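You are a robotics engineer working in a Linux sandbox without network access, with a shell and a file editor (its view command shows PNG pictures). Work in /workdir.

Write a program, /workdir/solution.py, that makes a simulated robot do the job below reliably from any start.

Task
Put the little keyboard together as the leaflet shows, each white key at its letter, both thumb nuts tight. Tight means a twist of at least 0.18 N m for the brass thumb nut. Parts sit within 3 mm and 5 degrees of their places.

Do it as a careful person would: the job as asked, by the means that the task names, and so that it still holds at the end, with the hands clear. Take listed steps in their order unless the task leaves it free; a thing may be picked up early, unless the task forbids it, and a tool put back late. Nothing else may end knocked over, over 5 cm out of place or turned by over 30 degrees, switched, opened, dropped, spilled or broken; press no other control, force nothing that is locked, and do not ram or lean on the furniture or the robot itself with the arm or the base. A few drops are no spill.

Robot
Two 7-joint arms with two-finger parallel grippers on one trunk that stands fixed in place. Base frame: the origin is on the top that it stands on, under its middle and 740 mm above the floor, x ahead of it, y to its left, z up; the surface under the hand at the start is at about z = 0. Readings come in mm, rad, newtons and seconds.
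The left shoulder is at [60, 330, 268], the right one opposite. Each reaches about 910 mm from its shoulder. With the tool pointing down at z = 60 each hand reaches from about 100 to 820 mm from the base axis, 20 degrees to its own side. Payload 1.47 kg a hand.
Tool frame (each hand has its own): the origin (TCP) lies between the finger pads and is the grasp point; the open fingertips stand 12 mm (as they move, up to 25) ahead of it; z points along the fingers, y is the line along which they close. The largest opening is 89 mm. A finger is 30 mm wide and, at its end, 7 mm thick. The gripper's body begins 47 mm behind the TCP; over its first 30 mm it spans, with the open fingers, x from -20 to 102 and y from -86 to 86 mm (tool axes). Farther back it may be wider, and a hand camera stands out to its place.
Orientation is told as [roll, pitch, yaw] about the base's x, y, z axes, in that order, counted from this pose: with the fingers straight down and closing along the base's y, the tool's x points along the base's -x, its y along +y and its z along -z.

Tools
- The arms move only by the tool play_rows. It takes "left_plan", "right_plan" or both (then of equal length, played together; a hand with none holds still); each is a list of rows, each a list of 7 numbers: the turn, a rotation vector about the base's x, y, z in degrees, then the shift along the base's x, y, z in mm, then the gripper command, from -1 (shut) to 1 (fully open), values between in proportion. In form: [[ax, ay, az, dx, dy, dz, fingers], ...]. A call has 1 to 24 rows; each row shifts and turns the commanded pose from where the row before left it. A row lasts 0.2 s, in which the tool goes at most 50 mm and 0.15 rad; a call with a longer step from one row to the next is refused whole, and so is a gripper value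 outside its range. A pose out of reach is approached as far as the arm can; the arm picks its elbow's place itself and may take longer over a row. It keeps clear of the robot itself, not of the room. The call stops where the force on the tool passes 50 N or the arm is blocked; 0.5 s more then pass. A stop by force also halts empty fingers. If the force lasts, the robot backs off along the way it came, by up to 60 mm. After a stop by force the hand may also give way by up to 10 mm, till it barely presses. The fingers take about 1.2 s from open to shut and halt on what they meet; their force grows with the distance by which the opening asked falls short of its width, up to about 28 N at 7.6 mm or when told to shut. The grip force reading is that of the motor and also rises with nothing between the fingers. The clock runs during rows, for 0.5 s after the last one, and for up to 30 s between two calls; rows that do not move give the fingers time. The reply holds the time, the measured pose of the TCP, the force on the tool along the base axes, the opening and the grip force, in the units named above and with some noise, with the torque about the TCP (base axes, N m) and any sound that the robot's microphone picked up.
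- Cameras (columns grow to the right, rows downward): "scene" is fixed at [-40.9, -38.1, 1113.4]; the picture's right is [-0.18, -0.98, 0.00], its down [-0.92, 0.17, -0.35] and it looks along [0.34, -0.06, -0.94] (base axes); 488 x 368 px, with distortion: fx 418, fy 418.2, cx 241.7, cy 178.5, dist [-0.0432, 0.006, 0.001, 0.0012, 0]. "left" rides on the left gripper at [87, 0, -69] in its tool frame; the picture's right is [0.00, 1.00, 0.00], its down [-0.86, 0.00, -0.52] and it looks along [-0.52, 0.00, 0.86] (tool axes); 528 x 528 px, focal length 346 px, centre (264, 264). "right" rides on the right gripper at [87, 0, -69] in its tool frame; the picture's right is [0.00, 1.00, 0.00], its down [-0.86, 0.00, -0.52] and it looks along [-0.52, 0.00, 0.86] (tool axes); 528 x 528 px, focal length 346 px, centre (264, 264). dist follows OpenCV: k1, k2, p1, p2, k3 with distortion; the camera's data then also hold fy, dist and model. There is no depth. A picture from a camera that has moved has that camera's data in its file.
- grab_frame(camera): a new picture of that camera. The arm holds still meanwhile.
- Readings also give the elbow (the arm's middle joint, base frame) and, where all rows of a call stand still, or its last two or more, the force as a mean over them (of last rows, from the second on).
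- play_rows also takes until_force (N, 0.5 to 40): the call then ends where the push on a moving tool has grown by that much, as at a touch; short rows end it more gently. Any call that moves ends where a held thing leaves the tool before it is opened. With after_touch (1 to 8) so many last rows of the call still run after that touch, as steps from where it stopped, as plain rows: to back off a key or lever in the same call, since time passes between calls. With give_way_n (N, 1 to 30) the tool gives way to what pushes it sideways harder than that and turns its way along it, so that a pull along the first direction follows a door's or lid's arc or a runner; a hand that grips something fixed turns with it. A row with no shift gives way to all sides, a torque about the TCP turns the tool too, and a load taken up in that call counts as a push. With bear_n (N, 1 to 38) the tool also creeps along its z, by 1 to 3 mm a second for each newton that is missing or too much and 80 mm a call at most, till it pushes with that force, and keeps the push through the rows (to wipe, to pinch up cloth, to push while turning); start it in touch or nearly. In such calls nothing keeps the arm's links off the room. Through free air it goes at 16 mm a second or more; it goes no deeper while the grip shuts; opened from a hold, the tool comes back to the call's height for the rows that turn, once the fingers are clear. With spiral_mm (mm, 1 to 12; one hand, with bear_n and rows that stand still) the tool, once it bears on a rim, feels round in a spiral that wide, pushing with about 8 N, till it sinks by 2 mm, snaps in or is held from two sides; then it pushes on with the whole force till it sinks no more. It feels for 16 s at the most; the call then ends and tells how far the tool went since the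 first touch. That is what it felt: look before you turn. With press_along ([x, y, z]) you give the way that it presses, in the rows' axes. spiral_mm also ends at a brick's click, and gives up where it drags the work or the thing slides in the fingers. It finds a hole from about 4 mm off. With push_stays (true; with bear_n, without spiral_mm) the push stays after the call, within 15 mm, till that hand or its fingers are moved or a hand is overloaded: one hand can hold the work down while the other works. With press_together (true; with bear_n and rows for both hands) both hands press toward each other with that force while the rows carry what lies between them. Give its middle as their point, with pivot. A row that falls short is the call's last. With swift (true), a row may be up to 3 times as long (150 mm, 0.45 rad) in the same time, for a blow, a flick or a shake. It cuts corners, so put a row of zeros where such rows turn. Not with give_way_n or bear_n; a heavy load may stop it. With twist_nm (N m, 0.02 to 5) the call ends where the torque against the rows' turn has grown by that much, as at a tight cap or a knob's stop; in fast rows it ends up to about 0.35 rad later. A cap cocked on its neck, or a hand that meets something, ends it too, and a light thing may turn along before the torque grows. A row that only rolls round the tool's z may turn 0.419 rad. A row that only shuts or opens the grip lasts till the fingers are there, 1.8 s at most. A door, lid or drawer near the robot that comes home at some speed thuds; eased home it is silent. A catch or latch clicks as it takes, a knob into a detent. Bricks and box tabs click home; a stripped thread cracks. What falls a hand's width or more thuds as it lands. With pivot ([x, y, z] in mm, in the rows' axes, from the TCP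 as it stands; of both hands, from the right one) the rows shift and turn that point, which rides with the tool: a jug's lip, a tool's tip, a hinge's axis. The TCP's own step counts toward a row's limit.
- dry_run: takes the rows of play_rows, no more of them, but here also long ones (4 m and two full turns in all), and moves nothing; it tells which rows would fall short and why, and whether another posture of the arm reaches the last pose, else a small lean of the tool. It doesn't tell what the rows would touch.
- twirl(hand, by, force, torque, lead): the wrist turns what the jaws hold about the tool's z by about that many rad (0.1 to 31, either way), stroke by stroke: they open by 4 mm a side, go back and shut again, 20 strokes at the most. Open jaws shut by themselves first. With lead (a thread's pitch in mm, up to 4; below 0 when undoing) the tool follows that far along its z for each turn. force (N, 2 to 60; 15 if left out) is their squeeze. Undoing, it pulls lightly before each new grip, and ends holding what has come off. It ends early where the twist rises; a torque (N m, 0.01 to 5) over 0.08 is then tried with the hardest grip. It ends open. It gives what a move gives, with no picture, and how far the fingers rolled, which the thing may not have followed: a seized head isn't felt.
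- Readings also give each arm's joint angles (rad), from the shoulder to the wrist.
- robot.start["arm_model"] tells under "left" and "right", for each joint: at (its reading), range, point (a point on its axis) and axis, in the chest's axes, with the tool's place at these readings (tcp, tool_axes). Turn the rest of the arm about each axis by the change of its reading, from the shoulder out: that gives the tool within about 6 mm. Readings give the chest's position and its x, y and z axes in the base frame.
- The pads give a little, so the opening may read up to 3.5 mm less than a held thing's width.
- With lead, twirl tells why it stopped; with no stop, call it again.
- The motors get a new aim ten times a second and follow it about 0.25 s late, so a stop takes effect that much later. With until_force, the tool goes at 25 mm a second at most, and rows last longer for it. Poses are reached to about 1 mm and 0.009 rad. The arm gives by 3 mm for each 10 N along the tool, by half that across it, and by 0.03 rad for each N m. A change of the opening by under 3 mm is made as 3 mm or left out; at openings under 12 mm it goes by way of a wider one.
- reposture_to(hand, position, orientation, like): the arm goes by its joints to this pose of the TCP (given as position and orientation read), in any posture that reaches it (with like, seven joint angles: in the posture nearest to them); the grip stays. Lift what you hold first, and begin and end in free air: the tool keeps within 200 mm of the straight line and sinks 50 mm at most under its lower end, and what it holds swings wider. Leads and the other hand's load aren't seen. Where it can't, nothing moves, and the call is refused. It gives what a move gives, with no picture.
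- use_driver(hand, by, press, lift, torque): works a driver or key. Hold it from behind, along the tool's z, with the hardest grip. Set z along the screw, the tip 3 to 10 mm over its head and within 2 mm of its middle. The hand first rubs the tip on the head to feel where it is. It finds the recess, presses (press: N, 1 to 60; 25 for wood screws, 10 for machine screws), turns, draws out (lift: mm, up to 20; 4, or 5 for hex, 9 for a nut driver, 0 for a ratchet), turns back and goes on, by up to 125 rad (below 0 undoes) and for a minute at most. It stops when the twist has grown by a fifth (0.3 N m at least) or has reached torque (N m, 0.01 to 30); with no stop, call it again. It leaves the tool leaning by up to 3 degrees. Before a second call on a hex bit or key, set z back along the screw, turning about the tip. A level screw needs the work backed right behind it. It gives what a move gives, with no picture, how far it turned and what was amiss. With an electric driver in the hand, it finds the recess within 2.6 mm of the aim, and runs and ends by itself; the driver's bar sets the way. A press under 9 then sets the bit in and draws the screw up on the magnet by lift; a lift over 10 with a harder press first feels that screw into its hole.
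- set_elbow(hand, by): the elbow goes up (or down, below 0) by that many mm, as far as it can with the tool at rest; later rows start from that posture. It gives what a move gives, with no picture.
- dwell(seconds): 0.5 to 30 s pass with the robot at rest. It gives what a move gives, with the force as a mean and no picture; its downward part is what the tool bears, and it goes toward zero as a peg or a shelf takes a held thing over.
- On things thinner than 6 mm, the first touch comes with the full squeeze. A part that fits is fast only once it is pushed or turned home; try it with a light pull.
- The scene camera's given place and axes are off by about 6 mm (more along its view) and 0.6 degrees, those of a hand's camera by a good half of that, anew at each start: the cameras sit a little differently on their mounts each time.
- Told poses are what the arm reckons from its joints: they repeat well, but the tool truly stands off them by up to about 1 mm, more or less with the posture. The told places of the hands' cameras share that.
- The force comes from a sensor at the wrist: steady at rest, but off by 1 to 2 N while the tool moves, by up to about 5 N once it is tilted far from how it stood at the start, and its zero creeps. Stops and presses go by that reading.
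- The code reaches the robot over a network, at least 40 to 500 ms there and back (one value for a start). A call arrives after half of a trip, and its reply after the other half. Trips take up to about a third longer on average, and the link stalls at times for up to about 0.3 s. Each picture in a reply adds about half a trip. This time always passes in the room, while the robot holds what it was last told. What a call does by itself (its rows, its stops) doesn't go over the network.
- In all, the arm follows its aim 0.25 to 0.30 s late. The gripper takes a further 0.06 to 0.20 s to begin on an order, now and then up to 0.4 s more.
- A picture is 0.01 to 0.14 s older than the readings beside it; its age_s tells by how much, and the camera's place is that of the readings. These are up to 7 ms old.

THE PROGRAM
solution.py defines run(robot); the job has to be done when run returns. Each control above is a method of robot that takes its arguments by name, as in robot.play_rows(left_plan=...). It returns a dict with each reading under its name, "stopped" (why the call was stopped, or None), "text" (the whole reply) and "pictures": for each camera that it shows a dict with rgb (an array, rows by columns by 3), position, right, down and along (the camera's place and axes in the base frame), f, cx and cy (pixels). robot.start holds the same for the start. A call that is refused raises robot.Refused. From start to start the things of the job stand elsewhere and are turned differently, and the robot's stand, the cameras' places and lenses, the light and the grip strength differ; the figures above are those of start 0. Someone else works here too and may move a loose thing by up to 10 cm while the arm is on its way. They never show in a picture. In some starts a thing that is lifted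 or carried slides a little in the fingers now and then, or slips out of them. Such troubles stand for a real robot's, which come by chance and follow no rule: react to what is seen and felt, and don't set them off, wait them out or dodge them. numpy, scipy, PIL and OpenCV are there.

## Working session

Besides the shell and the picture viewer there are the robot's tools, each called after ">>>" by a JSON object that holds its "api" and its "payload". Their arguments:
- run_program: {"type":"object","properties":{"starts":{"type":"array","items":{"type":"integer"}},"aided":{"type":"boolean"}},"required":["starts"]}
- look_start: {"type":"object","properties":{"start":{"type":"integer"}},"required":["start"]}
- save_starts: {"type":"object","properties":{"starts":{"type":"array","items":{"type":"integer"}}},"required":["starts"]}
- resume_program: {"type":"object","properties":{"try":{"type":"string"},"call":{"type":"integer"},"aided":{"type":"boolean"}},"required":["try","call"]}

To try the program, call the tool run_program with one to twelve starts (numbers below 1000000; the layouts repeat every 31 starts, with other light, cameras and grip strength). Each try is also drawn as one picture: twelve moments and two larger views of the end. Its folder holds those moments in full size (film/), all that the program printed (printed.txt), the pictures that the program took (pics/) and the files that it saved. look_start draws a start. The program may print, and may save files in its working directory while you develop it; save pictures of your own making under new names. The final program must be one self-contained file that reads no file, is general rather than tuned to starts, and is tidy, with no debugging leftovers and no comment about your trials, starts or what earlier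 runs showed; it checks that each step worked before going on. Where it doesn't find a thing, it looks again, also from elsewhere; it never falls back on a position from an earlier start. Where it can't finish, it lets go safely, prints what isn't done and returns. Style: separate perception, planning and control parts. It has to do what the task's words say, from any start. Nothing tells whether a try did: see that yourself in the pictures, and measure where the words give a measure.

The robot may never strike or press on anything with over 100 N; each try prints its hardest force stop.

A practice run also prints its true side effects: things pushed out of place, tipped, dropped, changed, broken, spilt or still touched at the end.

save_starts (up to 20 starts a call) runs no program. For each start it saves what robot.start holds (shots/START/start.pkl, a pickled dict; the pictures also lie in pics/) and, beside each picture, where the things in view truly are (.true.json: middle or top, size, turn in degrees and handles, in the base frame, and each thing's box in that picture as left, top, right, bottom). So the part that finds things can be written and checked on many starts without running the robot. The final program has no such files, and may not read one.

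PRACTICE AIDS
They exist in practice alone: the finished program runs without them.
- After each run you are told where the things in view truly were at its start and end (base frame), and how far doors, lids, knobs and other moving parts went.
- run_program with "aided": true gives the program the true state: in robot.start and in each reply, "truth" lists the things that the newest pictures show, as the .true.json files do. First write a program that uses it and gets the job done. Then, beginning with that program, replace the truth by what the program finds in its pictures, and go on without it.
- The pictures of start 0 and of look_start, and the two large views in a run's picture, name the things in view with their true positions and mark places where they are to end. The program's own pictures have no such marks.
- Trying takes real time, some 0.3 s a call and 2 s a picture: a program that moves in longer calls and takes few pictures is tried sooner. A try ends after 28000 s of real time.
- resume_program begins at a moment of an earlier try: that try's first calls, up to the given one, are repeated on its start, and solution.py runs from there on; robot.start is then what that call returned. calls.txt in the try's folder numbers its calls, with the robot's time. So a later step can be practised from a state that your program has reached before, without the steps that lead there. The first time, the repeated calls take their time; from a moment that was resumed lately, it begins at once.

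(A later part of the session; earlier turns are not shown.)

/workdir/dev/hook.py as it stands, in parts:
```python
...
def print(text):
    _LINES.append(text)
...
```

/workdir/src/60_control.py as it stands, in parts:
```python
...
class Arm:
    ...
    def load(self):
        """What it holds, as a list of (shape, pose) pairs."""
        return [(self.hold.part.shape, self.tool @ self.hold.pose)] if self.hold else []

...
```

>>> {"api": "run_program", "payload": {"starts": [250,251,255,259,263,264,276,283,292,293,297,309]}}

```text
start 250: the program ran to its end; ended at 1127 s after 566 calls; force stops 0; side effects: none; picture: runs/029_start250/film.png
truly, at the start (base frame, mm): keyboard chassis middle [445.0, 150.0, 40.0], turned -90.0 degrees; low c white key middle [500.0, 489.0, 20.0], turned -88.0 degrees; d white key middle [320.0, 433.0, 20.0], turned -92.0 degrees; e white key middle [500.0, 377.0, 20.0], turned -89.0 degrees; f white key middle [320.0, 591.0, 20.0], turned -64.0 degrees; g white key middle [320.0, 377.0, 20.0], turned -88.0 degrees; a white key middle [500.0, 433.0, 20.0], turned -92.0 degrees; b white key middle [320.0, 489.0, 20.0], turned -89.0 degrees; high c white key middle [531.0, 579.0, 20.0], turned 130.0 degrees; black key middle [493.0, -65.0, 26.0], turned -88.0 degrees; black key middle [493.0, -110.0, 26.0], turned -91.0 degrees; black key middle [493.0, -155.0, 26.0], turned -89.0 degrees; black key middle [473.0, -213.0, 26.0], turned 101.0 degrees; black key middle [550.0, -282.0, 26.0], turned 115.0 degrees; pitch wheel middle [342.0, -210.0, 36.0], turned 162.0 degrees; modulation wheel middle [205.0, -63.0, 25.0], turned -178.0 degrees
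truly, at the end (base frame, mm): keyboard chassis middle [445.0, 150.0, 40.0], turned -90.0 degrees; low c white key middle [447.0, 199.0, 38.0], turned -90.0 degrees; d white key middle [447.0, 175.0, 38.0], turned -90.0 degrees; e white key middle [447.0, 152.0, 38.0], turned -90.0 degrees; f white key middle [447.0, 128.0, 38.0], turned -90.0 degrees; g white key middle [448.0, 105.0, 38.0], turned -90.0 degrees; a white key middle [447.0, 81.0, 38.0], turned -90.0 degrees; b white key middle [447.0, 57.0, 38.0], turned -90.0 degrees; high c white key middle [447.0, 33.0, 38.0], turned -90.0 degrees; black key middle [470.0, 161.0, 44.0], turned -90.0 degrees; black key middle [471.0, 93.0, 44.0], turned -90.0 degrees; black key middle [471.0, 189.0, 44.0], turned -90.0 degrees; black key middle [471.0, 66.0, 44.0], turned -90.0 degrees; black key middle [471.0, 120.0, 44.0], turned -90.0 degrees; pitch wheel middle [405.0, 282.0, 53.0], turned 90.0 degrees; modulation wheel middle [406.0, 245.0, 53.0], turned -90.0 degrees
The keyboard is put together.

start 251: the program ran to its end; ended at 1182 s after 546 calls; force stops 0; side effects: none; picture: runs/029_start251/film.png
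truly, at the start (base frame, mm): keyboard chassis middle [445.0, -150.0, 40.0], turned -90.0 degrees; low c white key middle [501.0, 189.0, 20.0], turned -88.0 degrees; d white key middle [321.0, 133.0, 20.0], turned -92.0 degrees; e white key middle [501.0, 77.0, 20.0], turned -89.0 degrees; f white key middle [316.0, 261.0, 20.0], turned -91.0 degrees; g white key middle [321.0, 77.0, 20.0], turned -88.0 degrees; a white key middle [501.0, 133.0, 20.0], turned -92.0 degrees; b white key middle [321.0, 189.0, 20.0], turned -89.0 degrees; high c white key middle [501.0, 245.0, 20.0], turned -91.0 degrees; black key middle [493.0, -365.0, 26.0], turned -88.0 degrees; black key middle [493.0, -410.0, 26.0], turned -91.0 degrees; black key middle [493.0, -455.0, 26.0], turned -89.0 degrees; black key middle [493.0, -500.0, 26.0], turned -92.0 degrees; black key middle [499.0, -605.0, 26.0], turned 176.0 degrees; pitch wheel middle [304.0, -382.0, 36.0], turned 92.0 degrees; hinge cover middle [238.0, -53.0, 20.0], turned -135.0 degrees
truly, at the end (base frame, mm): keyboard chassis middle [445.0, -150.0, 40.0], turned -90.0 degrees; low c white key middle [447.0, -102.0, 38.0], turned -91.0 degrees; d white key middle [448.0, -125.0, 38.0], turned -91.0 degrees; e white key middle [448.0, -149.0, 38.0], turned -91.0 degrees; f white key middle [448.0, -172.0, 38.0], turned -91.0 degrees; g white key middle [447.0, -196.0, 38.0], turned -90.0 degrees; a white key middle [448.0, -220.0, 38.0], turned -90.0 degrees; b white key middle [446.0, -243.0, 38.0], turned -91.0 degrees; high c white key middle [446.0, -267.0, 38.0], turned -90.0 degrees; black key middle [471.0, -235.0, 44.0], turned -90.0 degrees; black key middle [471.0, -139.0, 44.0], turned -90.0 degrees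; black key middle [472.0, -181.0, 44.0], turned -90.0 degrees; black key middle [471.0, -209.0, 44.0], turned -90.0 degrees; black key middle [472.0, -111.0, 44.0], turned -90.0 degrees; pitch wheel middle [405.0, -18.0, 53.0], turned 90.0 degrees; modulation wheel middle [405.0, -55.0, 53.0], turned 89.0 degrees
white key D: it is no longer where it was
The keyboard is put together.

start 255: the program ran to its end; ended at 34 s after 20 calls; force stops 2, the hardest at 67 N; side effects: sweater on hanger is still touched; picture: runs/029_start255/film.png
truly, at the start (base frame, mm): keyboard chassis middle [445.0, 150.0, 40.0], turned -90.0 degrees; low c white key middle [501.0, 489.0, 20.0], turned -88.0 degrees; d white key middle [321.0, 433.0, 20.0], turned -92.0 degrees; e white key middle [501.0, 377.0, 20.0], turned -89.0 degrees; f white key middle [339.0, 581.0, 20.0], turned 38.0 degrees; g white key middle [321.0, 377.0, 20.0], turned -88.0 degrees; a white key middle [515.0, 448.0, 20.0], turned 92.0 degrees; b white key middle [321.0, 489.0, 20.0], turned -89.0 degrees; high c white key middle [520.0, 539.0, 20.0], turned 91.0 degrees; black key middle [493.0, -65.0, 26.0], turned -88.0 degrees; black key middle [493.0, -110.0, 26.0], turned -91.0 degrees; black key middle [493.0, -155.0, 26.0], turned -89.0 degrees; black key middle [493.0, -200.0, 26.0], turned -92.0 degrees; black key middle [546.0, -300.0, 26.0], turned 120.0 degrees; pitch wheel middle [324.0, -160.0, 36.0], turned 66.0 degrees; modulation wheel middle [370.0, -75.0, 36.0], turned -90.0 degrees
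truly, at the end (base frame, mm): keyboard chassis middle [445.0, 150.0, 40.0], turned -90.0 degrees; low c white key middle [501.0, 489.0, 20.0], turned -88.0 degrees; d white key middle [321.0, 433.0, 20.0], turned -92.0 degrees; e white key middle [501.0, 377.0, 20.0], turned -89.0 degrees; f white key middle [339.0, 581.0, 20.0], turned 38.0 degrees; g white key middle [321.0, 377.0, 20.0], turned -88.0 degrees; a white key middle [515.0, 448.0, 20.0], turned 92.0 degrees; b white key middle [321.0, 489.0, 20.0], turned -89.0 degrees; high c white key middle [520.0, 539.0, 20.0], turned 91.0 degrees; black key middle [493.0, -65.0, 26.0], turned -88.0 degrees; black key middle [493.0, -110.0, 26.0], turned -91.0 degrees; black key middle [493.0, -155.0, 26.0], turned -89.0 degrees; black key middle [493.0, -200.0, 26.0], turned -92.0 degrees; black key middle [546.0, -300.0, 26.0], turned 120.0 degrees; pitch wheel middle [324.0, -160.0, 36.0], turned 66.0 degrees; modulation wheel middle [370.0, -75.0, 36.0], turned -90.0 degrees
Stopped: the arm stopped: stopped (right hand): the force on the tool passed its limit at 62 N (the readings are from after the stop); the commanded pose is now the measured one
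Clearing the hands: the arm stopped: stopped (right hand): the force on the tool passed its limit at 67 N (the readings are from after the stop); the commanded pose is now the measured one
Not in place: white key C, white key D, white key E, white key F, white key G, white key A, white key B, white key C', black key 1, black key 2, black key 3, black key 4, black key 5, pitch wheel, modulation wheel, hinge cover, thumb nut 1, thumb nut 2

start 259: the program ran to its end; ended at 1506 s after 671 calls; force stops 0; side effects: none; picture: runs/029_start259/film.png
truly, at the start (base frame, mm): keyboard chassis middle [445.0, 200.0, 40.0], turned -90.0 degrees; low c white key middle [501.0, 539.0, 20.0], turned -88.0 degrees; d white key middle [342.0, 470.0, 20.0], turned 95.0 degrees; e white key middle [501.0, 427.0, 20.0], turned -89.0 degrees; f white key middle [321.0, 595.0, 20.0], turned -91.0 degrees; g white key middle [321.0, 427.0, 20.0], turned -88.0 degrees; a white key middle [517.0, 487.0, 20.0], turned 90.0 degrees; b white key middle [321.0, 539.0, 20.0], turned -89.0 degrees; high c white key middle [480.0, 647.0, 20.0], turned -101.0 degrees; black key middle [493.0, -15.0, 26.0], turned -88.0 degrees; black key middle [493.0, -60.0, 26.0], turned -91.0 degrees; black key middle [493.0, -105.0, 26.0], turned -89.0 degrees; black key middle [553.0, -140.0, 26.0], turned 86.0 degrees; black key middle [497.0, -210.0, 26.0], turned 107.0 degrees; pitch wheel middle [360.0, -232.0, 36.0], turned -157.0 degrees; modulation wheel middle [392.0, -144.0, 36.0], turned -102.0 degrees
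truly, at the end (base frame, mm): keyboard chassis middle [445.0, 200.0, 40.0], turned -90.0 degrees; low c white key middle [448.0, 249.0, 38.0], turned -90.0 degrees; d white key middle [447.0, 225.0, 38.0], turned -90.0 degrees; e white key middle [448.0, 201.0, 38.0], turned -90.0 degrees; f white key middle [448.0, 178.0, 38.0], turned -90.0 degrees; g white key middle [448.0, 155.0, 38.0], turned -90.0 degrees; a white key middle [448.0, 131.0, 38.0], turned -90.0 degrees; b white key middle [448.0, 107.0, 38.0], turned -90.0 degrees; high c white key middle [448.0, 84.0, 38.0], turned -90.0 degrees; black key middle [471.0, 143.0, 44.0], turned -90.0 degrees; black key middle [471.0, 117.0, 44.0], turned -90.0 degrees; black key middle [471.0, 212.0, 44.0], turned -91.0 degrees; black key middle [471.0, 170.0, 44.0], turned -90.0 degrees; black key middle [471.0, 238.0, 44.0], turned -90.0 degrees; pitch wheel middle [405.0, 331.0, 53.0], turned -90.0 degrees; modulation wheel middle [406.0, 295.0, 53.0], turned -90.0 degrees
thumb nut 1: it left the fingers
thumb nut 1: it left the fingers
thumb nut 1: it left the fingers
The keyboard is put together.

start 263: the program ran to its end; ended at 1392 s after 559 calls; force stops 0; side effects: none; picture: runs/029_start263/film.png
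truly, at the start (base frame, mm): keyboard chassis middle [445.0, 50.0, 40.0], turned -90.0 degrees; low c white key middle [445.0, 379.0, 20.0], turned 86.0 degrees; d white key middle [321.0, 333.0, 20.0], turned -92.0 degrees; e white key middle [501.0, 277.0, 20.0], turned -89.0 degrees; f white key middle [367.0, 463.0, 20.0], turned -80.0 degrees; g white key middle [321.0, 277.0, 20.0], turned -88.0 degrees; a white key middle [501.0, 333.0, 20.0], turned -92.0 degrees; b white key middle [243.0, 398.0, 20.0], turned 81.0 degrees; high c white key middle [521.0, 489.0, 20.0], turned -129.0 degrees; black key middle [493.0, -165.0, 26.0], turned -88.0 degrees; black key middle [493.0, -210.0, 26.0], turned -91.0 degrees; black key middle [493.0, -255.0, 26.0], turned -89.0 degrees; black key middle [493.0, -300.0, 26.0], turned -92.0 degrees; black key middle [501.0, -379.0, 26.0], turned 24.0 degrees; pitch wheel middle [402.0, -320.0, 36.0], turned -6.0 degrees; modulation wheel middle [370.0, -175.0, 36.0], turned -90.0 degrees
truly, at the end (base frame, mm): keyboard chassis middle [445.0, 50.0, 40.0], turned -90.0 degrees; low c white key middle [447.0, 98.0, 38.0], turned -90.0 degrees; d white key middle [447.0, 75.0, 38.0], turned -90.0 degrees; e white key middle [447.0, 51.0, 38.0], turned -90.0 degrees; f white key middle [448.0, 28.0, 38.0], turned -90.0 degrees; g white key middle [448.0, 4.0, 38.0], turned -90.0 degrees; a white key middle [447.0, -20.0, 38.0], turned -90.0 degrees; b white key middle [447.0, -43.0, 38.0], turned -90.0 degrees; high c white key middle [447.0, -66.0, 38.0], turned -90.0 degrees; black key middle [471.0, -7.0, 44.0], turned -90.0 degrees; black key middle [471.0, -34.0, 44.0], turned -90.0 degrees; black key middle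 [471.0, 61.0, 44.0], turned -90.0 degrees; black key middle [472.0, 20.0, 44.0], turned -90.0 degrees; black key middle [472.0, 89.0, 44.0], turned -90.0 degrees; pitch wheel middle [406.0, 181.0, 53.0], turned -90.0 degrees; modulation wheel middle [405.0, 145.0, 53.0], turned -90.0 degrees
white key C: it is no longer where it was
The keyboard is put together.

start 264: the program ran to its end; ended at 1126 s after 550 calls; force stops 0; side effects: none; picture: runs/029_start264/film.png
truly, at the start (base frame, mm): keyboard chassis middle [445.0, 100.0, 40.0], turned -90.0 degrees; low c white key middle [501.0, 439.0, 20.0], turned -88.0 degrees; d white key middle [321.0, 383.0, 20.0], turned -92.0 degrees; e white key middle [501.0, 327.0, 20.0], turned -89.0 degrees; f white key middle [375.0, 540.0, 20.0], turned 20.0 degrees; g white key middle [321.0, 327.0, 20.0], turned -88.0 degrees; a white key middle [501.0, 383.0, 20.0], turned -92.0 degrees; b white key middle [321.0, 439.0, 20.0], turned -89.0 degrees; high c white key middle [507.0, 536.0, 20.0], turned 45.0 degrees; black key middle [504.0, -109.0, 26.0], turned 80.0 degrees; black key middle [493.0, -160.0, 26.0], turned -91.0 degrees; black key middle [493.0, -205.0, 26.0], turned -89.0 degrees; black key middle [571.0, -256.0, 26.0], turned 105.0 degrees; black key middle [560.0, -349.0, 26.0], turned -158.0 degrees; pitch wheel middle [190.0, -60.0, 25.0], turned 107.0 degrees; modulation wheel middle [317.0, -305.0, 36.0], turned 107.0 degrees
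truly, at the end (base frame, mm): keyboard chassis middle [445.0, 100.0, 40.0], turned -90.0 degrees; low c white key middle [448.0, 148.0, 38.0], turned -91.0 degrees; d white key middle [447.0, 125.0, 38.0], turned -90.0 degrees; e white key middle [448.0, 101.0, 38.0], turned -90.0 degrees; f white key middle [447.0, 78.0, 38.0], turned -90.0 degrees; g white key middle [447.0, 54.0, 38.0], turned -90.0 degrees; a white key middle [447.0, 31.0, 38.0], turned -90.0 degrees; b white key middle [447.0, 7.0, 38.0], turned -90.0 degrees; high c white key middle [448.0, -17.0, 38.0], turned -90.0 degrees; black key middle [470.0, 42.0, 44.0], turned -90.0 degrees; black key middle [471.0, 69.0, 44.0], turned -90.0 degrees; black key middle [471.0, 111.0, 44.0], turned -90.0 degrees; black key middle [471.0, 15.0, 44.0], turned -90.0 degrees; black key middle [472.0, 138.0, 44.0], turned -90.0 degrees; pitch wheel middle [405.0, 230.0, 53.0], turned 90.0 degrees; modulation wheel middle [405.0, 195.0, 53.0], turned 90.0 degrees
pitch wheel: it is no longer where it was
The keyboard is put together.

start 276: the program ran to its end; ended at 1118 s after 546 calls; force stops 0; side effects: none; picture: runs/029_start276/film.png
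truly, at the start (base frame, mm): keyboard chassis middle [445.0, 200.0, 40.0], turned -90.0 degrees; low c white key middle [501.0, 539.0, 20.0], turned -88.0 degrees; d white key middle [333.0, 490.0, 20.0], turned 96.0 degrees; e white key middle [501.0, 427.0, 20.0], turned -89.0 degrees; f white key middle [357.0, 642.0, 20.0], turned 83.0 degrees; g white key middle [321.0, 427.0, 20.0], turned -88.0 degrees; a white key middle [501.0, 483.0, 20.0], turned -92.0 degrees; b white key middle [321.0, 539.0, 20.0], turned -89.0 degrees; high c white key middle [521.0, 636.0, 20.0], turned 48.0 degrees; black key middle [493.0, -15.0, 26.0], turned -88.0 degrees; black key middle [543.0, -53.0, 26.0], turned 78.0 degrees; black key middle [493.0, -105.0, 26.0], turned -89.0 degrees; black key middle [493.0, -150.0, 26.0], turned -92.0 degrees; black key middle [475.0, -255.0, 26.0], turned -142.0 degrees; pitch wheel middle [404.0, -160.0, 36.0], turned 180.0 degrees; modulation wheel middle [301.0, -200.0, 36.0], turned 122.0 degrees
truly, at the end (base frame, mm): keyboard chassis middle [445.0, 200.0, 40.0], turned -90.0 degrees; low c white key middle [447.0, 248.0, 38.0], turned -90.0 degrees; d white key middle [448.0, 225.0, 38.0], turned -90.0 degrees; e white key middle [448.0, 201.0, 38.0], turned -90.0 degrees; f white key middle [447.0, 178.0, 38.0], turned -90.0 degrees; g white key middle [447.0, 154.0, 38.0], turned -90.0 degrees; a white key middle [447.0, 130.0, 38.0], turned -90.0 degrees; b white key middle [448.0, 107.0, 38.0], turned -90.0 degrees; high c white key middle [447.0, 84.0, 38.0], turned -90.0 degrees; black key middle [471.0, 142.0, 44.0], turned -90.0 degrees; black key middle [471.0, 115.0, 44.0], turned -90.0 degrees; black key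 middle [472.0, 210.0, 44.0], turned -90.0 degrees; black key middle [470.0, 169.0, 44.0], turned -90.0 degrees; black key middle [471.0, 239.0, 44.0], turned -90.0 degrees; pitch wheel middle [405.0, 330.0, 53.0], turned 90.0 degrees; modulation wheel middle [406.0, 295.0, 53.0], turned 90.0 degrees
The keyboard is put together.

start 283: the program ran to its end; ended at 1273 s after 594 calls; force stops 0; side effects: none; picture: runs/029_start283/film.png
truly, at the start (base frame, mm): keyboard chassis middle [445.0, 150.0, 40.0], turned -90.0 degrees; low c white key middle [501.0, 489.0, 20.0], turned -88.0 degrees; d white key middle [326.0, 442.0, 20.0], turned -91.0 degrees; e white key middle [501.0, 377.0, 20.0], turned -89.0 degrees; f white key middle [328.0, 583.0, 20.0], turned -83.0 degrees; g white key middle [321.0, 377.0, 20.0], turned -88.0 degrees; a white key middle [501.0, 433.0, 20.0], turned -92.0 degrees; b white key middle [294.0, 527.0, 20.0], turned -97.0 degrees; high c white key middle [494.0, 604.0, 20.0], turned -132.0 degrees; black key middle [493.0, -65.0, 26.0], turned -88.0 degrees; black key middle [493.0, -110.0, 26.0], turned -91.0 degrees; black key middle [623.0, -152.0, 10.0], turned -6.0 degrees; black key middle [502.0, -193.0, 26.0], turned 130.0 degrees; black key middle [570.0, -277.0, 26.0], turned 94.0 degrees; modulation wheel middle [216.0, -165.0, 15.0], turned 12.0 degrees; hinge cover middle [224.0, 142.0, 19.0], turned 47.0 degrees
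truly, at the end (base frame, mm): keyboard chassis middle [445.0, 150.0, 40.0], turned -90.0 degrees; low c white key middle [448.0, 198.0, 38.0], turned -90.0 degrees; d white key middle [448.0, 175.0, 38.0], turned -90.0 degrees; e white key middle [448.0, 151.0, 38.0], turned -90.0 degrees; f white key middle [447.0, 128.0, 38.0], turned -90.0 degrees; g white key middle [447.0, 104.0, 38.0], turned -90.0 degrees; a white key middle [448.0, 80.0, 38.0], turned -90.0 degrees; b white key middle [447.0, 57.0, 38.0], turned -90.0 degrees; high c white key middle [447.0, 33.0, 38.0], turned -90.0 degrees; black key middle [470.0, 93.0, 44.0], turned -90.0 degrees; black key middle [472.0, 189.0, 44.0], turned -90.0 degrees; black key middle [470.0, 65.0, 44.0], turned -91.0 degrees; black key middle [471.0, 120.0, 44.0], turned -91.0 degrees; black key middle [471.0, 161.0, 44.0], turned -90.0 degrees; pitch wheel middle [405.0, 281.0, 53.0], turned 90.0 degrees; modulation wheel middle [405.0, 246.0, 53.0], turned 90.0 degrees
pitch wheel: reposture_to was refused: it found no way there; nothing moved
The keyboard is put together.

start 292: the program ran to its end; ended at 1515 s after 638 calls; force stops 0; side effects: none; picture: runs/029_start292/film.png
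truly, at the start (base frame, mm): keyboard chassis middle [445.0, 150.0, 40.0], turned -90.0 degrees; low c white key middle [500.0, 489.0, 20.0], turned -88.0 degrees; d white key middle [320.0, 433.0, 20.0], turned -92.0 degrees; e white key middle [500.0, 377.0, 20.0], turned -89.0 degrees; f white key middle [303.0, 590.0, 20.0], turned 160.0 degrees; g white key middle [320.0, 377.0, 20.0], turned -88.0 degrees; a white key middle [500.0, 433.0, 20.0], turned -92.0 degrees; b white key middle [320.0, 489.0, 20.0], turned -89.0 degrees; high c white key middle [500.0, 545.0, 20.0], turned -91.0 degrees; black key middle [518.0, -37.0, 26.0], turned -90.0 degrees; black key middle [536.0, -116.0, 26.0], turned -105.0 degrees; black key middle [493.0, -155.0, 26.0], turned -89.0 degrees; black key middle [520.0, -235.0, 26.0], turned 9.0 degrees; black key middle [441.0, -256.0, 26.0], turned 56.0 degrees; hinge cover middle [246.0, 102.0, 20.0], turned 100.0 degrees; brass thumb nut middle [295.0, -76.0, 19.0], turned 79.0 degrees
truly, at the end (base frame, mm): keyboard chassis middle [445.0, 150.0, 40.0], turned -90.0 degrees; low c white key middle [447.0, 199.0, 38.0], turned -90.0 degrees; d white key middle [447.0, 175.0, 38.0], turned -90.0 degrees; e white key middle [448.0, 151.0, 38.0], turned -90.0 degrees; f white key middle [447.0, 128.0, 38.0], turned -90.0 degrees; g white key middle [447.0, 105.0, 38.0], turned -90.0 degrees; a white key middle [447.0, 80.0, 38.0], turned -90.0 degrees; b white key middle [448.0, 57.0, 38.0], turned -91.0 degrees; high c white key middle [447.0, 34.0, 38.0], turned -90.0 degrees; black key middle [471.0, 65.0, 44.0], turned -91.0 degrees; black key middle [471.0, 120.0, 44.0], turned -90.0 degrees; black key middle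 [471.0, 93.0, 44.0], turned -90.0 degrees; black key middle [472.0, 189.0, 44.0], turned -90.0 degrees; black key middle [472.0, 161.0, 44.0], turned -90.0 degrees; pitch wheel middle [406.0, 281.0, 53.0], turned 90.0 degrees; modulation wheel middle [405.0, 245.0, 53.0], turned 90.0 degrees
black key 5: the fingers did not get it
black key 5: the fingers did not get it
black key 5: the fingers did not get it
pitch wheel: it is no longer where it was
The keyboard is put together.

start 293: the program ran to its end; ended at 1114 s after 540 calls; force stops 0; side effects: none; picture: runs/029_start293/film.png
truly, at the start (base frame, mm): keyboard chassis middle [445.0, -150.0, 40.0], turned -90.0 degrees; low c white key middle [501.0, 189.0, 20.0], turned -88.0 degrees; d white key middle [321.0, 133.0, 20.0], turned -92.0 degrees; e white key middle [501.0, 77.0, 20.0], turned -89.0 degrees; f white key middle [279.0, 286.0, 20.0], turned -61.0 degrees; g white key middle [321.0, 77.0, 20.0], turned -88.0 degrees; a white key middle [501.0, 133.0, 20.0], turned -92.0 degrees; b white key middle [321.0, 189.0, 20.0], turned -89.0 degrees; high c white key middle [501.0, 308.0, 19.0], turned 23.0 degrees; black key middle [493.0, -365.0, 26.0], turned -88.0 degrees; black key middle [493.0, -410.0, 26.0], turned -91.0 degrees; black key middle [493.0, -455.0, 26.0], turned -89.0 degrees; black key middle [493.0, -500.0, 26.0], turned -92.0 degrees; black key middle [489.0, -588.0, 26.0], turned 143.0 degrees; pitch wheel middle [193.0, -435.0, 15.0], turned 167.0 degrees; modulation wheel middle [409.0, -590.0, 36.0], turned 59.0 degrees
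truly, at the end (base frame, mm): keyboard chassis middle [445.0, -150.0, 40.0], turned -90.0 degrees; low c white key middle [447.0, -102.0, 38.0], turned -90.0 degrees; d white key middle [447.0, -125.0, 38.0], turned -90.0 degrees; e white key middle [447.0, -149.0, 38.0], turned -90.0 degrees; f white key middle [448.0, -172.0, 38.0], turned -90.0 degrees; g white key middle [448.0, -195.0, 38.0], turned -90.0 degrees; a white key middle [447.0, -219.0, 38.0], turned -90.0 degrees; b white key middle [448.0, -243.0, 38.0], turned -90.0 degrees; high c white key middle [447.0, -266.0, 38.0], turned -90.0 degrees; black key middle [472.0, -140.0, 44.0], turned -90.0 degrees; black key middle [471.0, -208.0, 44.0], turned -90.0 degrees; black key middle [472.0, -234.0, 44.0], turned -90.0 degrees; black key middle [471.0, -180.0, 44.0], turned -90.0 degrees; black key middle [472.0, -111.0, 44.0], turned -90.0 degrees; pitch wheel middle [406.0, -18.0, 53.0], turned -90.0 degrees; modulation wheel middle [405.0, -54.0, 53.0], turned 90.0 degrees
white key C: it is no longer where it was
The keyboard is put together.

start 297: the program ran to its end; ended at 1409 s after 566 calls; force stops 0; side effects: none; picture: runs/029_start297/film.png
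truly, at the start (base frame, mm): keyboard chassis middle [443.0, 134.0, 40.0], turned 86.0 degrees; low c white key middle [501.0, 489.0, 20.0], turned -88.0 degrees; d white key middle [321.0, 433.0, 20.0], turned -92.0 degrees; e white key middle [501.0, 377.0, 20.0], turned -89.0 degrees; f white key middle [256.0, 592.0, 21.0], turned 29.0 degrees; g white key middle [321.0, 377.0, 20.0], turned -88.0 degrees; a white key middle [501.0, 433.0, 20.0], turned -92.0 degrees; b white key middle [321.0, 489.0, 20.0], turned -89.0 degrees; high c white key middle [500.0, 599.0, 20.0], turned 119.0 degrees; black key middle [493.0, -65.0, 26.0], turned -88.0 degrees; black key middle [470.0, -105.0, 26.0], turned -79.0 degrees; black key middle [493.0, -155.0, 26.0], turned -89.0 degrees; black key middle [574.0, -193.0, 26.0], turned -81.0 degrees; black key middle [451.0, -247.0, 26.0], turned -1.0 degrees; pitch wheel middle [373.0, -210.0, 36.0], turned -110.0 degrees; modulation wheel middle [279.0, -247.0, 36.0], turned 107.0 degrees
truly, at the end (base frame, mm): keyboard chassis middle [443.0, 134.0, 40.0], turned 86.0 degrees; low c white key middle [437.0, 85.0, 38.0], turned 86.0 degrees; d white key middle [438.0, 109.0, 38.0], turned 86.0 degrees; e white key middle [440.0, 132.0, 38.0], turned 86.0 degrees; f white key middle [442.0, 156.0, 38.0], turned 86.0 degrees; g white key middle [444.0, 180.0, 38.0], turned 86.0 degrees; a white key middle [445.0, 204.0, 38.0], turned 86.0 degrees; b white key middle [447.0, 226.0, 38.0], turned 86.0 degrees; high c white key middle [448.0, 250.0, 38.0], turned 86.0 degrees; black key middle [422.0, 219.0, 44.0], turned 86.0 degrees; black key middle [418.0, 166.0, 44.0], turned 86.0 degrees; black key middle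 [421.0, 193.0, 44.0], turned 86.0 degrees; black key middle [416.0, 125.0, 44.0], turned 86.0 degrees; black key middle [414.0, 97.0, 44.0], turned 86.0 degrees; pitch wheel middle [473.0, 1.0, 53.0], turned -94.0 degrees; modulation wheel middle [476.0, 37.0, 53.0], turned 86.0 degrees
The keyboard is put together.

start 309: the program ran to its end; ended at 1346 s after 585 calls; force stops 0; side effects: none; picture: runs/029_start309/film.png
truly, at the start (base frame, mm): keyboard chassis middle [445.0, -250.0, 40.0], turned -90.0 degrees; low c white key middle [501.0, 89.0, 20.0], turned -88.0 degrees; d white key middle [321.0, 33.0, 20.0], turned -92.0 degrees; e white key middle [500.0, -23.0, 20.0], turned -89.0 degrees; f white key middle [298.0, 182.0, 20.0], turned 82.0 degrees; g white key middle [320.0, -23.0, 20.0], turned -88.0 degrees; a white key middle [501.0, 33.0, 20.0], turned -92.0 degrees; b white key middle [300.0, 122.0, 20.0], turned -89.0 degrees; high c white key middle [501.0, 145.0, 20.0], turned -91.0 degrees; black key middle [493.0, -465.0, 26.0], turned -88.0 degrees; black key middle [493.0, -510.0, 26.0], turned -91.0 degrees; black key middle [493.0, -555.0, 26.0], turned -89.0 degrees; black key middle [493.0, -600.0, 26.0], turned -92.0 degrees; black key middle [571.0, -663.0, 26.0], turned -116.0 degrees; pitch wheel middle [233.0, -458.0, 36.0], turned -14.0 degrees; modulation wheel middle [393.0, -659.0, 36.0], turned 79.0 degrees
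truly, at the end (base frame, mm): keyboard chassis middle [445.0, -250.0, 40.0], turned -90.0 degrees; low c white key middle [448.0, -201.0, 38.0], turned -90.0 degrees; d white key middle [448.0, -225.0, 38.0], turned -90.0 degrees; e white key middle [448.0, -248.0, 38.0], turned -90.0 degrees; f white key middle [448.0, -272.0, 38.0], turned -90.0 degrees; g white key middle [448.0, -295.0, 38.0], turned -90.0 degrees; a white key middle [447.0, -319.0, 38.0], turned -90.0 degrees; b white key middle [448.0, -343.0, 38.0], turned -91.0 degrees; high c white key middle [447.0, -367.0, 38.0], turned -90.0 degrees; black key middle [471.0, -238.0, 44.0], turned -90.0 degrees; black key middle [471.0, -211.0, 44.0], turned -90.0 degrees; black key middle [470.0, -334.0, 44.0], turned -90.0 degrees; black key middle [472.0, -280.0, 44.0], turned -90.0 degrees; black key middle [472.0, -308.0, 44.0], turned -90.0 degrees; pitch wheel middle [405.0, -118.0, 53.0], turned -89.0 degrees; modulation wheel middle [405.0, -155.0, 53.0], turned 89.0 degrees
white key C: it is no longer where it was
The keyboard is put together.
```

```bash
cd /workdir; cat runs/029_start255/calls.txt; ls runs/029_start255/pics runs/029_start255/film; python3 - <<'EOF'
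import json,glob
for f in sorted(glob.glob('runs/029_start255/pics/*.json')):
    j=json.load(open(f))
    if 'position' in j: print(f[-16:],j['position'],j['along'])
EOF
sed -n 1,120p src/50_planning.py
```

```text
1 4.1 s reposture_to
2 7.9 s reposture_to
3 10.3 s reposture_to
4 10.8 s grab_frame
5 12.7 s reposture_to
6 12.9 s grab_frame
7 15.3 s reposture_to
8 17.7 s reposture_to
9 18.1 s grab_frame
10 20.0 s reposture_to
11 20.3 s grab_frame
12 23.1 s reposture_to
13 23.4 s grab_frame
14 25.5 s reposture_to
15 25.8 s grab_frame
16 27.5 s reposture_to
17 29.2 s reposture_to
18 31.5 s reposture_to
19 32.5 s reposture_to
20 34.1 s reposture_to
runs/029_start255/film:
00_0s.png
01_8s.png
02_8s.png
03_13s.png
04_13s.png
05_18s.png
06_18s.png
07_23s.png
08_23s.png
09_29s.png
10_29s.png
11_34s.png

runs/029_start255/pics:
000_left.json
000_left.png
000_right.json
000_right.png
000_scene.json
000_scene.png
005_left.json
005_left.png
007_left.json
007_left.png
011_right.json
011_right.png
014_right.json
014_right.png
017_right.json
017_right.png
019_right.json
019_right.png
cs/000_left.json [355.6, 497.6, 367.6] [0.5176, -0.0011, -0.8556]
s/000_right.json [437.5, 4.8, 337.0] [0.5179, -0.0009, -0.8554]
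s/000_scene.json [152.0, 86.1, 1155.5] [0.2552, 0.0241, -0.9666]
cs/005_left.json [369.2, 79.5, 420.8] [-0.0007, -0.0003, -1.0]
cs/007_left.json [368.9, 239.6, 420.7] [-0.0008, 0.0006, -1.0]
s/011_right.json [369.3, -79.4, 420.6] [0.0005, -0.0017, -1.0]
s/014_right.json [368.8, -239.6, 420.4] [0.0011, -0.0036, -1.0]
s/017_right.json [369.6, -400.4, 420.4] [-0.0014, 0.0002, -1.0]
s/019_right.json [369.4, -560.1, 420.7] [0.0011, -0.0026, -1.0]


CLEAR_HEIGHT = 100.0  # hand and load stay above this on their way
APPROACH = 32.0
DRAG_LENGTHS = (18.0, 40.0, 70.0, 105.0)
ARMS_APART = 270.0
WIDEST_SWING = 3.1  # of a joint, in one move
MEETING_PLACE = np.array([400.0, 0.0, 190.0])


def lean(tool):
    return angle_between(tool[:3, 2], -Z)


def backed_off(tool, distance):
    return tool @ shift(z=-distance)


def hand_at(tool, narrow, wide):
    return [(hand_shape(int(narrow), round(wide)), tool)]


class Hold:
    """A part in a hand: the grip, and the part's pose in the tool frame."""

    def __init__(self, part, grip, symmetry):
        self.part, self.grip, self.width = part, grip, grip.width
        self.pose = inverse(symmetry @ grip.tool)
        self.release = self.width + 4.8

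    def take(self, local):
        """Notes where the part stood in the tool frame as the pads closed on it and centred it."""
        off = difference(local @ inverse(self.pose), np.eye(4))
        self.pose = nudged(np.eye(4), off * (1, 0, 1, 0, 1, 0)) @ self.pose


def lowest_point(tool, hold):
    low = apply(tool, hand_shape(10, 89).corners)[:, 2].min()
    return min(low, apply(tool @ hold.pose, hold.part.shape.corners)[:, 2].min()) if hold else low


def lifted(tool, hold=None):
    """The pose raised until hand and load are clear of all that lies on the bench."""
    return shift(z=max(0, CLEAR_HEIGHT - lowest_point(tool, hold))) @ tool


def overview_pose(x, y, height=420.0):
    """The tool's pose that has the camera look straight down from a place."""
    return shift(x, y, height) @ turn(-Y * CAMERA_SLANT) @ FINGERS_DOWN @ pose(-CAMERA_PLACE)


class Planner:
    """Chooses hands, grips, places and ways. An arm is given by its Kinematics."""

    def __init__(self, bench, arms):
        self.bench, self.arms = bench, arms
        self.uses = collections.Counter()  # how often an arm has tried a grip
        self.misses = collections.Counter()  # how often in a row a part was not got; grips then ask for more room

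    def other(self, arm):
        return next(a for a in self.arms if a is not arm)

    def room(self, placed, but=None):
        return gap(placed, self.bench.obstacles(but))

    def parking(self, arm):
        board_y = 0 if self.bench.board is None else self.bench.board[1, 3]
        return arm.from_polar([arm.side * np.clip(0.6 + arm.side * board_y / 400, 0, 1.1), 260, 280, 0, 0, 0])

    def reaches(self, arm, *tools):
        """Whether an arm gets to these poses and stays away from the other one, which is parked."""
        other = self.other(arm)
        taken = np.linspace(other.shoulder[:2], self.parking(other)[:2, 3], 5)
        apart = min(np.linalg.norm(taken - tool[:2, 3], axis=1).min() for tool in tools)
        return apart > ARMS_APART and arm.reaches(*tools)

    def way(self, arm, joints, target, hold, depth=2):
        """The poses by which an arm that moves by its joints gets to a target with no dip, brush or wide swing."""
        end = arm.solve(target)
        if end is None or depth == 0 or self.bench.board is None:
            return [target]
        tools = [arm.forward(joints + share * (end - joints))[0] for share in np.linspace(0, 1, 9)]
        moved = [thing for tool in tools[1:-1]
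                 for thing in hand_at(tool, 10, 89) + ([(hold.part.shape, tool @ hold.pose)] if hold else [])]
        brushes = gap(moved, self.bench.obstacles()[-2:]) < 15
        dips = min(lowest_point(tool, hold) for tool in tools) < CLEAR_HEIGHT - 12
        if not (brushes or dips or np.abs(end - joints).max() > WIDEST_SWING):
            return [target]
        middle = arm.polar(tools[len(tools) // 2])
        radius, height = (arm.polar(tools[0]) + arm.polar(target))[1:3] / 2
        middle[1:3] = (np.clip(radius, 330, 450), height + 60) if brushes else (radius, height + 10)
        via = lifted(arm.from_polar(middle), hold)
        if arm.solve(via) is None:
            return [target]
        return self.way(arm, joints, via, hold, depth - 1) + self.way(arm, arm.solve(via), target, hold, depth - 1)

    def viewpoints(self, arm, point, height=165.0):
        """Two poses from which an arm's camera sees a point from near by and from either side."""
        bearing, radius = arm.polar(pose(point))[:2]
        poses = []
        for side in (-1, 1):
            for nearer in range(0, 200, 20):
                reach = np.clip(radius, 215, 650) - nearer
                tool = arm.from_polar([bearing + side * 60 / reach, reach, height, 0, 0, -side * 60 / reach])
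                if self.reaches(arm, tool) and self.room(hand_at(tool, 89, 89)) > 20:
                    poses.append(tool)
                    break
        return poses

    def seating(self, arm, hold):
        """The seat for a held part in the chassis' frame, and how far above it the fingers must let go."""
        if not hold.grip.seats:
            return None
        seats = [hold.part.seat @ symmetry for symmetry in hold.part.symmetries]
        options = [(seat, self.bench.chassis @ seat @ inverse(hold.pose)) for seat in seats]
        options = [(seat, tool) for seat, tool in options if lean(tool) < 0.22]
        for seat, tool in sorted(options, key=lambda o: lean(o[1]) + 0.02 * abs(arm.polar(o[1])[5])):
            if self.reaches(arm, tool, lifted(tool, hold)):
                for drop in range(13):
                    if self.room(hand_at(shift(z=drop) @ tool, hold.width, hold.release), hold.part) > 0.7:
```

View /workdir/runs/029_start255/film.png

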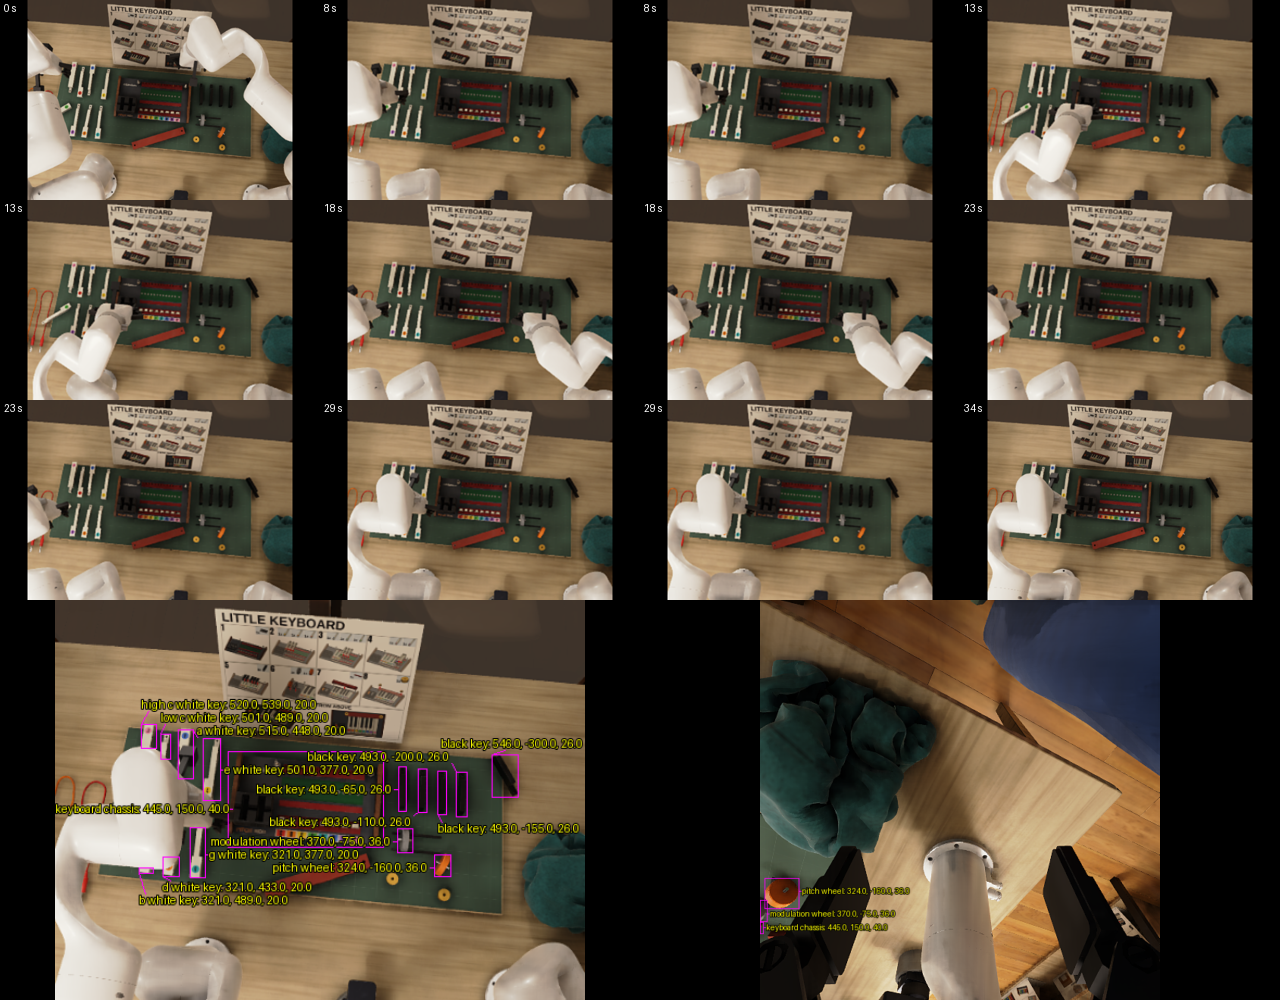

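```bash
cd /workdir; grep -n "BOARD_SIZE\|SURROUNDINGS" src/*.py; grep -n "def find_board" -B2 -A42 src/30_perception.py; grep -n "def find_chassis" -A40 src/30_perception.py; grep -n "^BOARD\|^SURROUND" -A6 src/20_kit.py; cat dev/off.py
```

```text
src/20_kit.py:10:BOARD_SIZE = (360.0, 900.0)
src/20_kit.py:119:    depth, width = np.array(BOARD_SIZE) / 2
src/20_kit.py:128:CHASSIS, SURROUNDINGS = chassis_shape(), surroundings_shape()
src/30_perception.py:369:        beyond = np.maximum(np.abs(x) - BOARD_SIZE[0] / 2, np.abs(y) - BOARD_SIZE[1] / 2) + 3
src/30_perception.py:501:        return self.things(but) + [(SURROUNDINGS, self.board), (STAND, np.eye(4))]
src/30_perception.py:517:        return (np.array(BOARD_SIZE) / 2 - np.abs(apply(inverse(self.board), points)[..., :2])).min(-1)
src/70_job.py:57:            y = np.clip(y, *(self.bench.board[1, 3] + np.array([-0.5, 0.5]) * BOARD_SIZE[1]))
364-
365-
366:def find_board(views):
367-    """The pose of the board, from its green mat."""
368-    def mat(x, y):
369-        beyond = np.maximum(np.abs(x) - BOARD_SIZE[0] / 2, np.abs(y) - BOARD_SIZE[1] / 2) + 3
370-        return np.where(beyond < 0, 1.0, -1.0 * (beyond < 20))
371-
372-    plan = Plan((100, -900), (750, 900), 3)
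373-    image = plan.mosaic(views, [v.paint("mat") - 0.2 for v in views], BOARD_TOP)
374-    response, headings = plan.match(image, mat, 520, np.radians(np.arange(-10, 10.5, 1)))
375-    best = np.unravel_index(response.argmax(), response.shape)
376-    return pose(plan.points[best]) @ turn(Z * headings[best])
377-
378-
379-def patch_pattern(length, width):
380-    """Weights that answer to a patch of a size with little of its paint around it."""
381-    def pattern(x, y):
382-        if length == width:
383-            beyond = np.hypot(x, y) - width / 2
384-        else:
385-            beyond = np.maximum(np.abs(x) - length / 2, np.abs(y) - width / 2)
386-        inside, around = np.clip(0.5 - beyond / 2, 0, 1), np.clip(3 - np.abs(beyond - 7) / 2, 0, 1)
387-        return inside / inside.sum() - 0.9 * around / around.sum()
388-    return pattern
389-
390-
391-def letter_at(ring, views, obstacles, least):
392-    """The letter whose sticker colour covers a least share of a ring; "" if none does, None if it is hidden."""
393-    views = [view for view in views if view.shows(ring, obstacles).all()]
394-    if not views:
395-        return None
396-    share, letter = max((np.mean([view.sample(view.paint(letter), ring).mean() for view in views]), letter)
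397-                        for letter in WHITE_LANES)
398-    return letter if share > least else ""
399-
400-
401-def paint_share(part, where, views, obstacles):
402-    """How much of a part at a pose shows its paint, in the view that shows it best."""
403-    points = apply(where, part.core)
404-    shown = [(view, view.shows(points, obstacles)) for view in views]
405-    return max([view.sample(view.paint(part.paint), points[seen]).mean()
406-                for view, seen in shown if seen.sum() > 8], default=0.0)
407-
408-
346:def find_chassis(views):
347-    """The chassis' rough pose, from its red felt rails and the green circuit board between them."""
348-    def rails(x, y):
349-        inside = (x > KEYS_FROM - 12) & (x < KEYS_TO + 20) & (y > -74) & (y < 90)
350-        keys = (x > KEYS_FROM) & (x < KEYS_TO)
351-        stripes = sum(sign * ((y > a) & (y < b))
352-                      for sign, a, b in ((1, 56, 78), (-1, -2, 48), (1, -22, -8), (1, -70, -42)))
353-        weights = (keys * stripes - (keys * stripes)[inside].mean()) * inside
354-        return weights / np.abs(weights).sum()
355-
356-    plan = Plan((100, -750), (750, 750), 3)
357-    image = plan.mosaic(views, [redness(v) for v in views], BOARD_TOP + 18)
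358-    response, headings = plan.match(image, rails, 180, np.radians(np.arange(0, 360, 3)))
359-    best = np.unravel_index(response.argmax(), response.shape)
360-    if response[best] < 0.12:
361-        return None
362-    rough = shift(*plan.points[best][:2], BOARD_TOP) @ turn(Z * headings[best])
363-    return fit(CHASSIS, rough, views, (), FLAT_SLACK, (8, 6, 4, 3))
364-
365-
366-def find_board(views):
367-    """The pose of the board, from its green mat."""
368-    def mat(x, y):
369-        beyond = np.maximum(np.abs(x) - BOARD_SIZE[0] / 2, np.abs(y) - BOARD_SIZE[1] / 2) + 3
370-        return np.where(beyond < 0, 1.0, -1.0 * (beyond < 20))
371-
372-    plan = Plan((100, -900), (750, 900), 3)
373-    image = plan.mosaic(views, [v.paint("mat") - 0.2 for v in views], BOARD_TOP)
374-    response, headings = plan.match(image, mat, 520, np.radians(np.arange(-10, 10.5, 1)))
375-    best = np.unravel_index(response.argmax(), response.shape)
376-    return pose(plan.points[best]) @ turn(Z * headings[best])
377-
378-
379-def patch_pattern(length, width):
380-    """Weights that answer to a patch of a size with little of its paint around it."""
381-    def pattern(x, y):
382-        if length == width:
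383-            beyond = np.hypot(x, y) - width / 2
384-        else:
385-            beyond = np.maximum(np.abs(x) - length / 2, np.abs(y) - width / 2)
386-        inside, around = np.clip(0.5 - beyond / 2, 0, 1), np.clip(3 - np.abs(beyond - 7) / 2, 0, 1)
10:BOARD_SIZE = (360.0, 900.0)
11:BOARD_TOP = 11.0
12-BENCH_ENDS, BENCH_BACK = 690.0, 410.0  # from the board's middle; beyond them stands other furniture
13-
14-KEY_PITCH = 23.5
15-KEYS_FROM, KEYS_TO = -60.0, 128.0
16-LANES = [3 * KEY_PITCH / 5] * 5 + [4 * KEY_PITCH / 7] * 7 + [KEY_PITCH]
17-PIN_X = KEYS_FROM + np.cumsum(LANES) - np.array(LANES) / 2
import os; os.environ['OPENBLAS_NUM_THREADS']='1'
import pickle,glob,sys,time
for _f in sorted(glob.glob('/workdir/src/*.py')): exec(compile(open(_f).read(),_f,'exec'))
note=lambda *a:None
np.set_printoptions(suppress=True,linewidth=200)
def load(f):
    o,truth,start=pickle.load(open(f,'rb')); cams={h:Camera() for h in('left','right')}; V=[]
    cf=f.replace('data.pkl','cal.pkl'); ch=None
    if os.path.exists(cf):
        ch,m=pickle.load(open(cf,'rb'))
        for h in m: cams[h].mount=m[h]
    for d in o:
        v=View(d['pic'],cams[d['hand']],d['tool'],d['opening']); v.tag=d['tag']; v.hand=d['hand']; v.truth=d['truth']; V.append(v)
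    return V,cams,ch,truth,start
def overlay(v,items,sc=1.5,gam=.7,mask=True,around=None):
    im=cv2.resize((255*(v.image/255.)**gam).astype(np.uint8),None,fx=sc,fy=sc,interpolation=cv2.INTER_CUBIC)
    if mask: cv2.drawContours(im,cv2.findContours(cv2.resize(1-v.clear,None,fx=sc,fy=sc),0,1)[0],-1,(255,0,255),1)
    for sh,T in items:
        for p in Outline(v,sh,T).pixels: cv2.circle(im,tuple(np.round(((p+.5)*sc-.5)*4).astype(int).tolist()),3,(0,255,255),-1,cv2.LINE_AA,2)
    if around is not None:
        c=(v.project(around[0])+.5)*sc-.5; im=cv2.getRectSubPix(im,(around[1],around[1]),tuple(map(float,c)))
    return np.ascontiguousarray(im[...,::-1])
def sheet(ims,cols,f='v/a.png'):
    ims=list(ims)
    while len(ims)%cols: ims.append(ims[0]*0)
    cv2.imwrite(f,np.vstack([np.hstack(ims[i:i+cols]) for i in range(0,len(ims),cols)]))
class Run:
    """Views of a logged run; V[n] is picture number n (as in 'pN' of notes.txt)."""
    def __init__(s,d):
        d=glob.glob('/workdir/runs/*'+str(d))[-1]; s.dir=d
        s.start,s.log,s.notes=pickle.load(open(d+'/log.pkl','rb')); s.cams={h:Camera() for h in('left','right')}; s.pics=[None]; last=s.start; s.cache={}
        for n in s.notes:
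            if n[0]=='calibrate': s.cams[n[1]].mount=nudged(np.eye(4),n[4]); s.chassis=n[3]; s.ncal=n[5]
        k=int(d.split('start')[-1]); C=pickle.load(open('/workdir/dev/cal2.pkl','rb'))
        if '/011_' in d:
            s.chassis=C[k][0]
            for h in s.cams: s.cams[h].mount=C[k][1][h]
        for c,a,r in s.log:
            if isinstance(r,str): continue
            if 'left_position' in r: last=r
            for h,p in r['pictures'].items(): s.pics.append((h,p,last))
        if hasattr(s,'ncal'):
            for h in s.cams: learn_colours(s.cams[h],[s[n] for n in range(1,s.ncal+1) if s.pics[n][0]==h],s.chassis)
    def __getitem__(s,n):
        if n not in s.cache:
            h,p,l=s.pics[n]; T=pose(l[h+'_position'],Rotation.from_euler('xyz',l[h+'_orientation']).as_matrix()@np.diag([-1,1,-1.]))
            v=s.cache[n]=View({**p,'rgb':cv2.imdecode(p['rgb'],-1)},s.cams[h],T,l[h+'_opening']); v.hand=h; v.n=n
        return s.cache[n]
    def at(s,n,kind): return [x for x in s.notes if x[5]==n and x[0]==kind]
    def show(s,n,sc=1.,gam=.7,chassis=False,**k):
        P={p.name:p for p in KIT}
        it=[(P[x[1]].shape,x[3]) for x in s.notes if x[5]==n and x[0] in('inhand','still','search','sits') and x[3] is not None]
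        if chassis: it.append((CHASSIS,(s.at(n,'chassis') or [[0,0,0,s.chassis]])[0][3]))
        return overlay(s[n],it,sc,gam,**k)
KIT=kit(); PART={p.name:p for p in KIT}
def _bench(R,n):
    """Bench and planner as they stood after picture n."""
    b=Bench(); b.chassis=R.chassis; b.board=find_board([R[m] for m in range(1,R.ncal+1) if R[m].eye[2]>380]); P={p.name:p for p in b.parts}
    for x in R.notes:
        if x[5]>n: break
        if x[0] in('search','still'): P[x[1]].pose=P[x[1]].last_seen=x[3] if x[2]>.5 else None
        if x[0]=='sits' and x[2]>.5: P[x[1]].seated=P[x[1]].seat; P[x[1]].pose=None
    for p in b.parts:
        if p.seated is not None: q=p
    if any(p.seated is not None for p in b.parts): b.set_seated(q,q.seat)
    b.by=P
    return b,Planner(b,[Kinematics(R.start,h) for h in('left','right')])
Run.bench=_bench
```

```bash
cd /workdir; python3 - <<'EOF'
import cv2,numpy as np
d='runs/029_start255/pics/'
ims=[cv2.resize(cv2.imread(d+f+'.png'),(400,400),interpolation=cv2.INTER_AREA) for f in ['007_left','005_left','011_right','014_right','017_right','019_right']]
cv2.imwrite('v/a.png',np.vstack([np.hstack(ims[:3]),np.hstack(ims[3:])]))
EOF
```

```text
(no output)
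```

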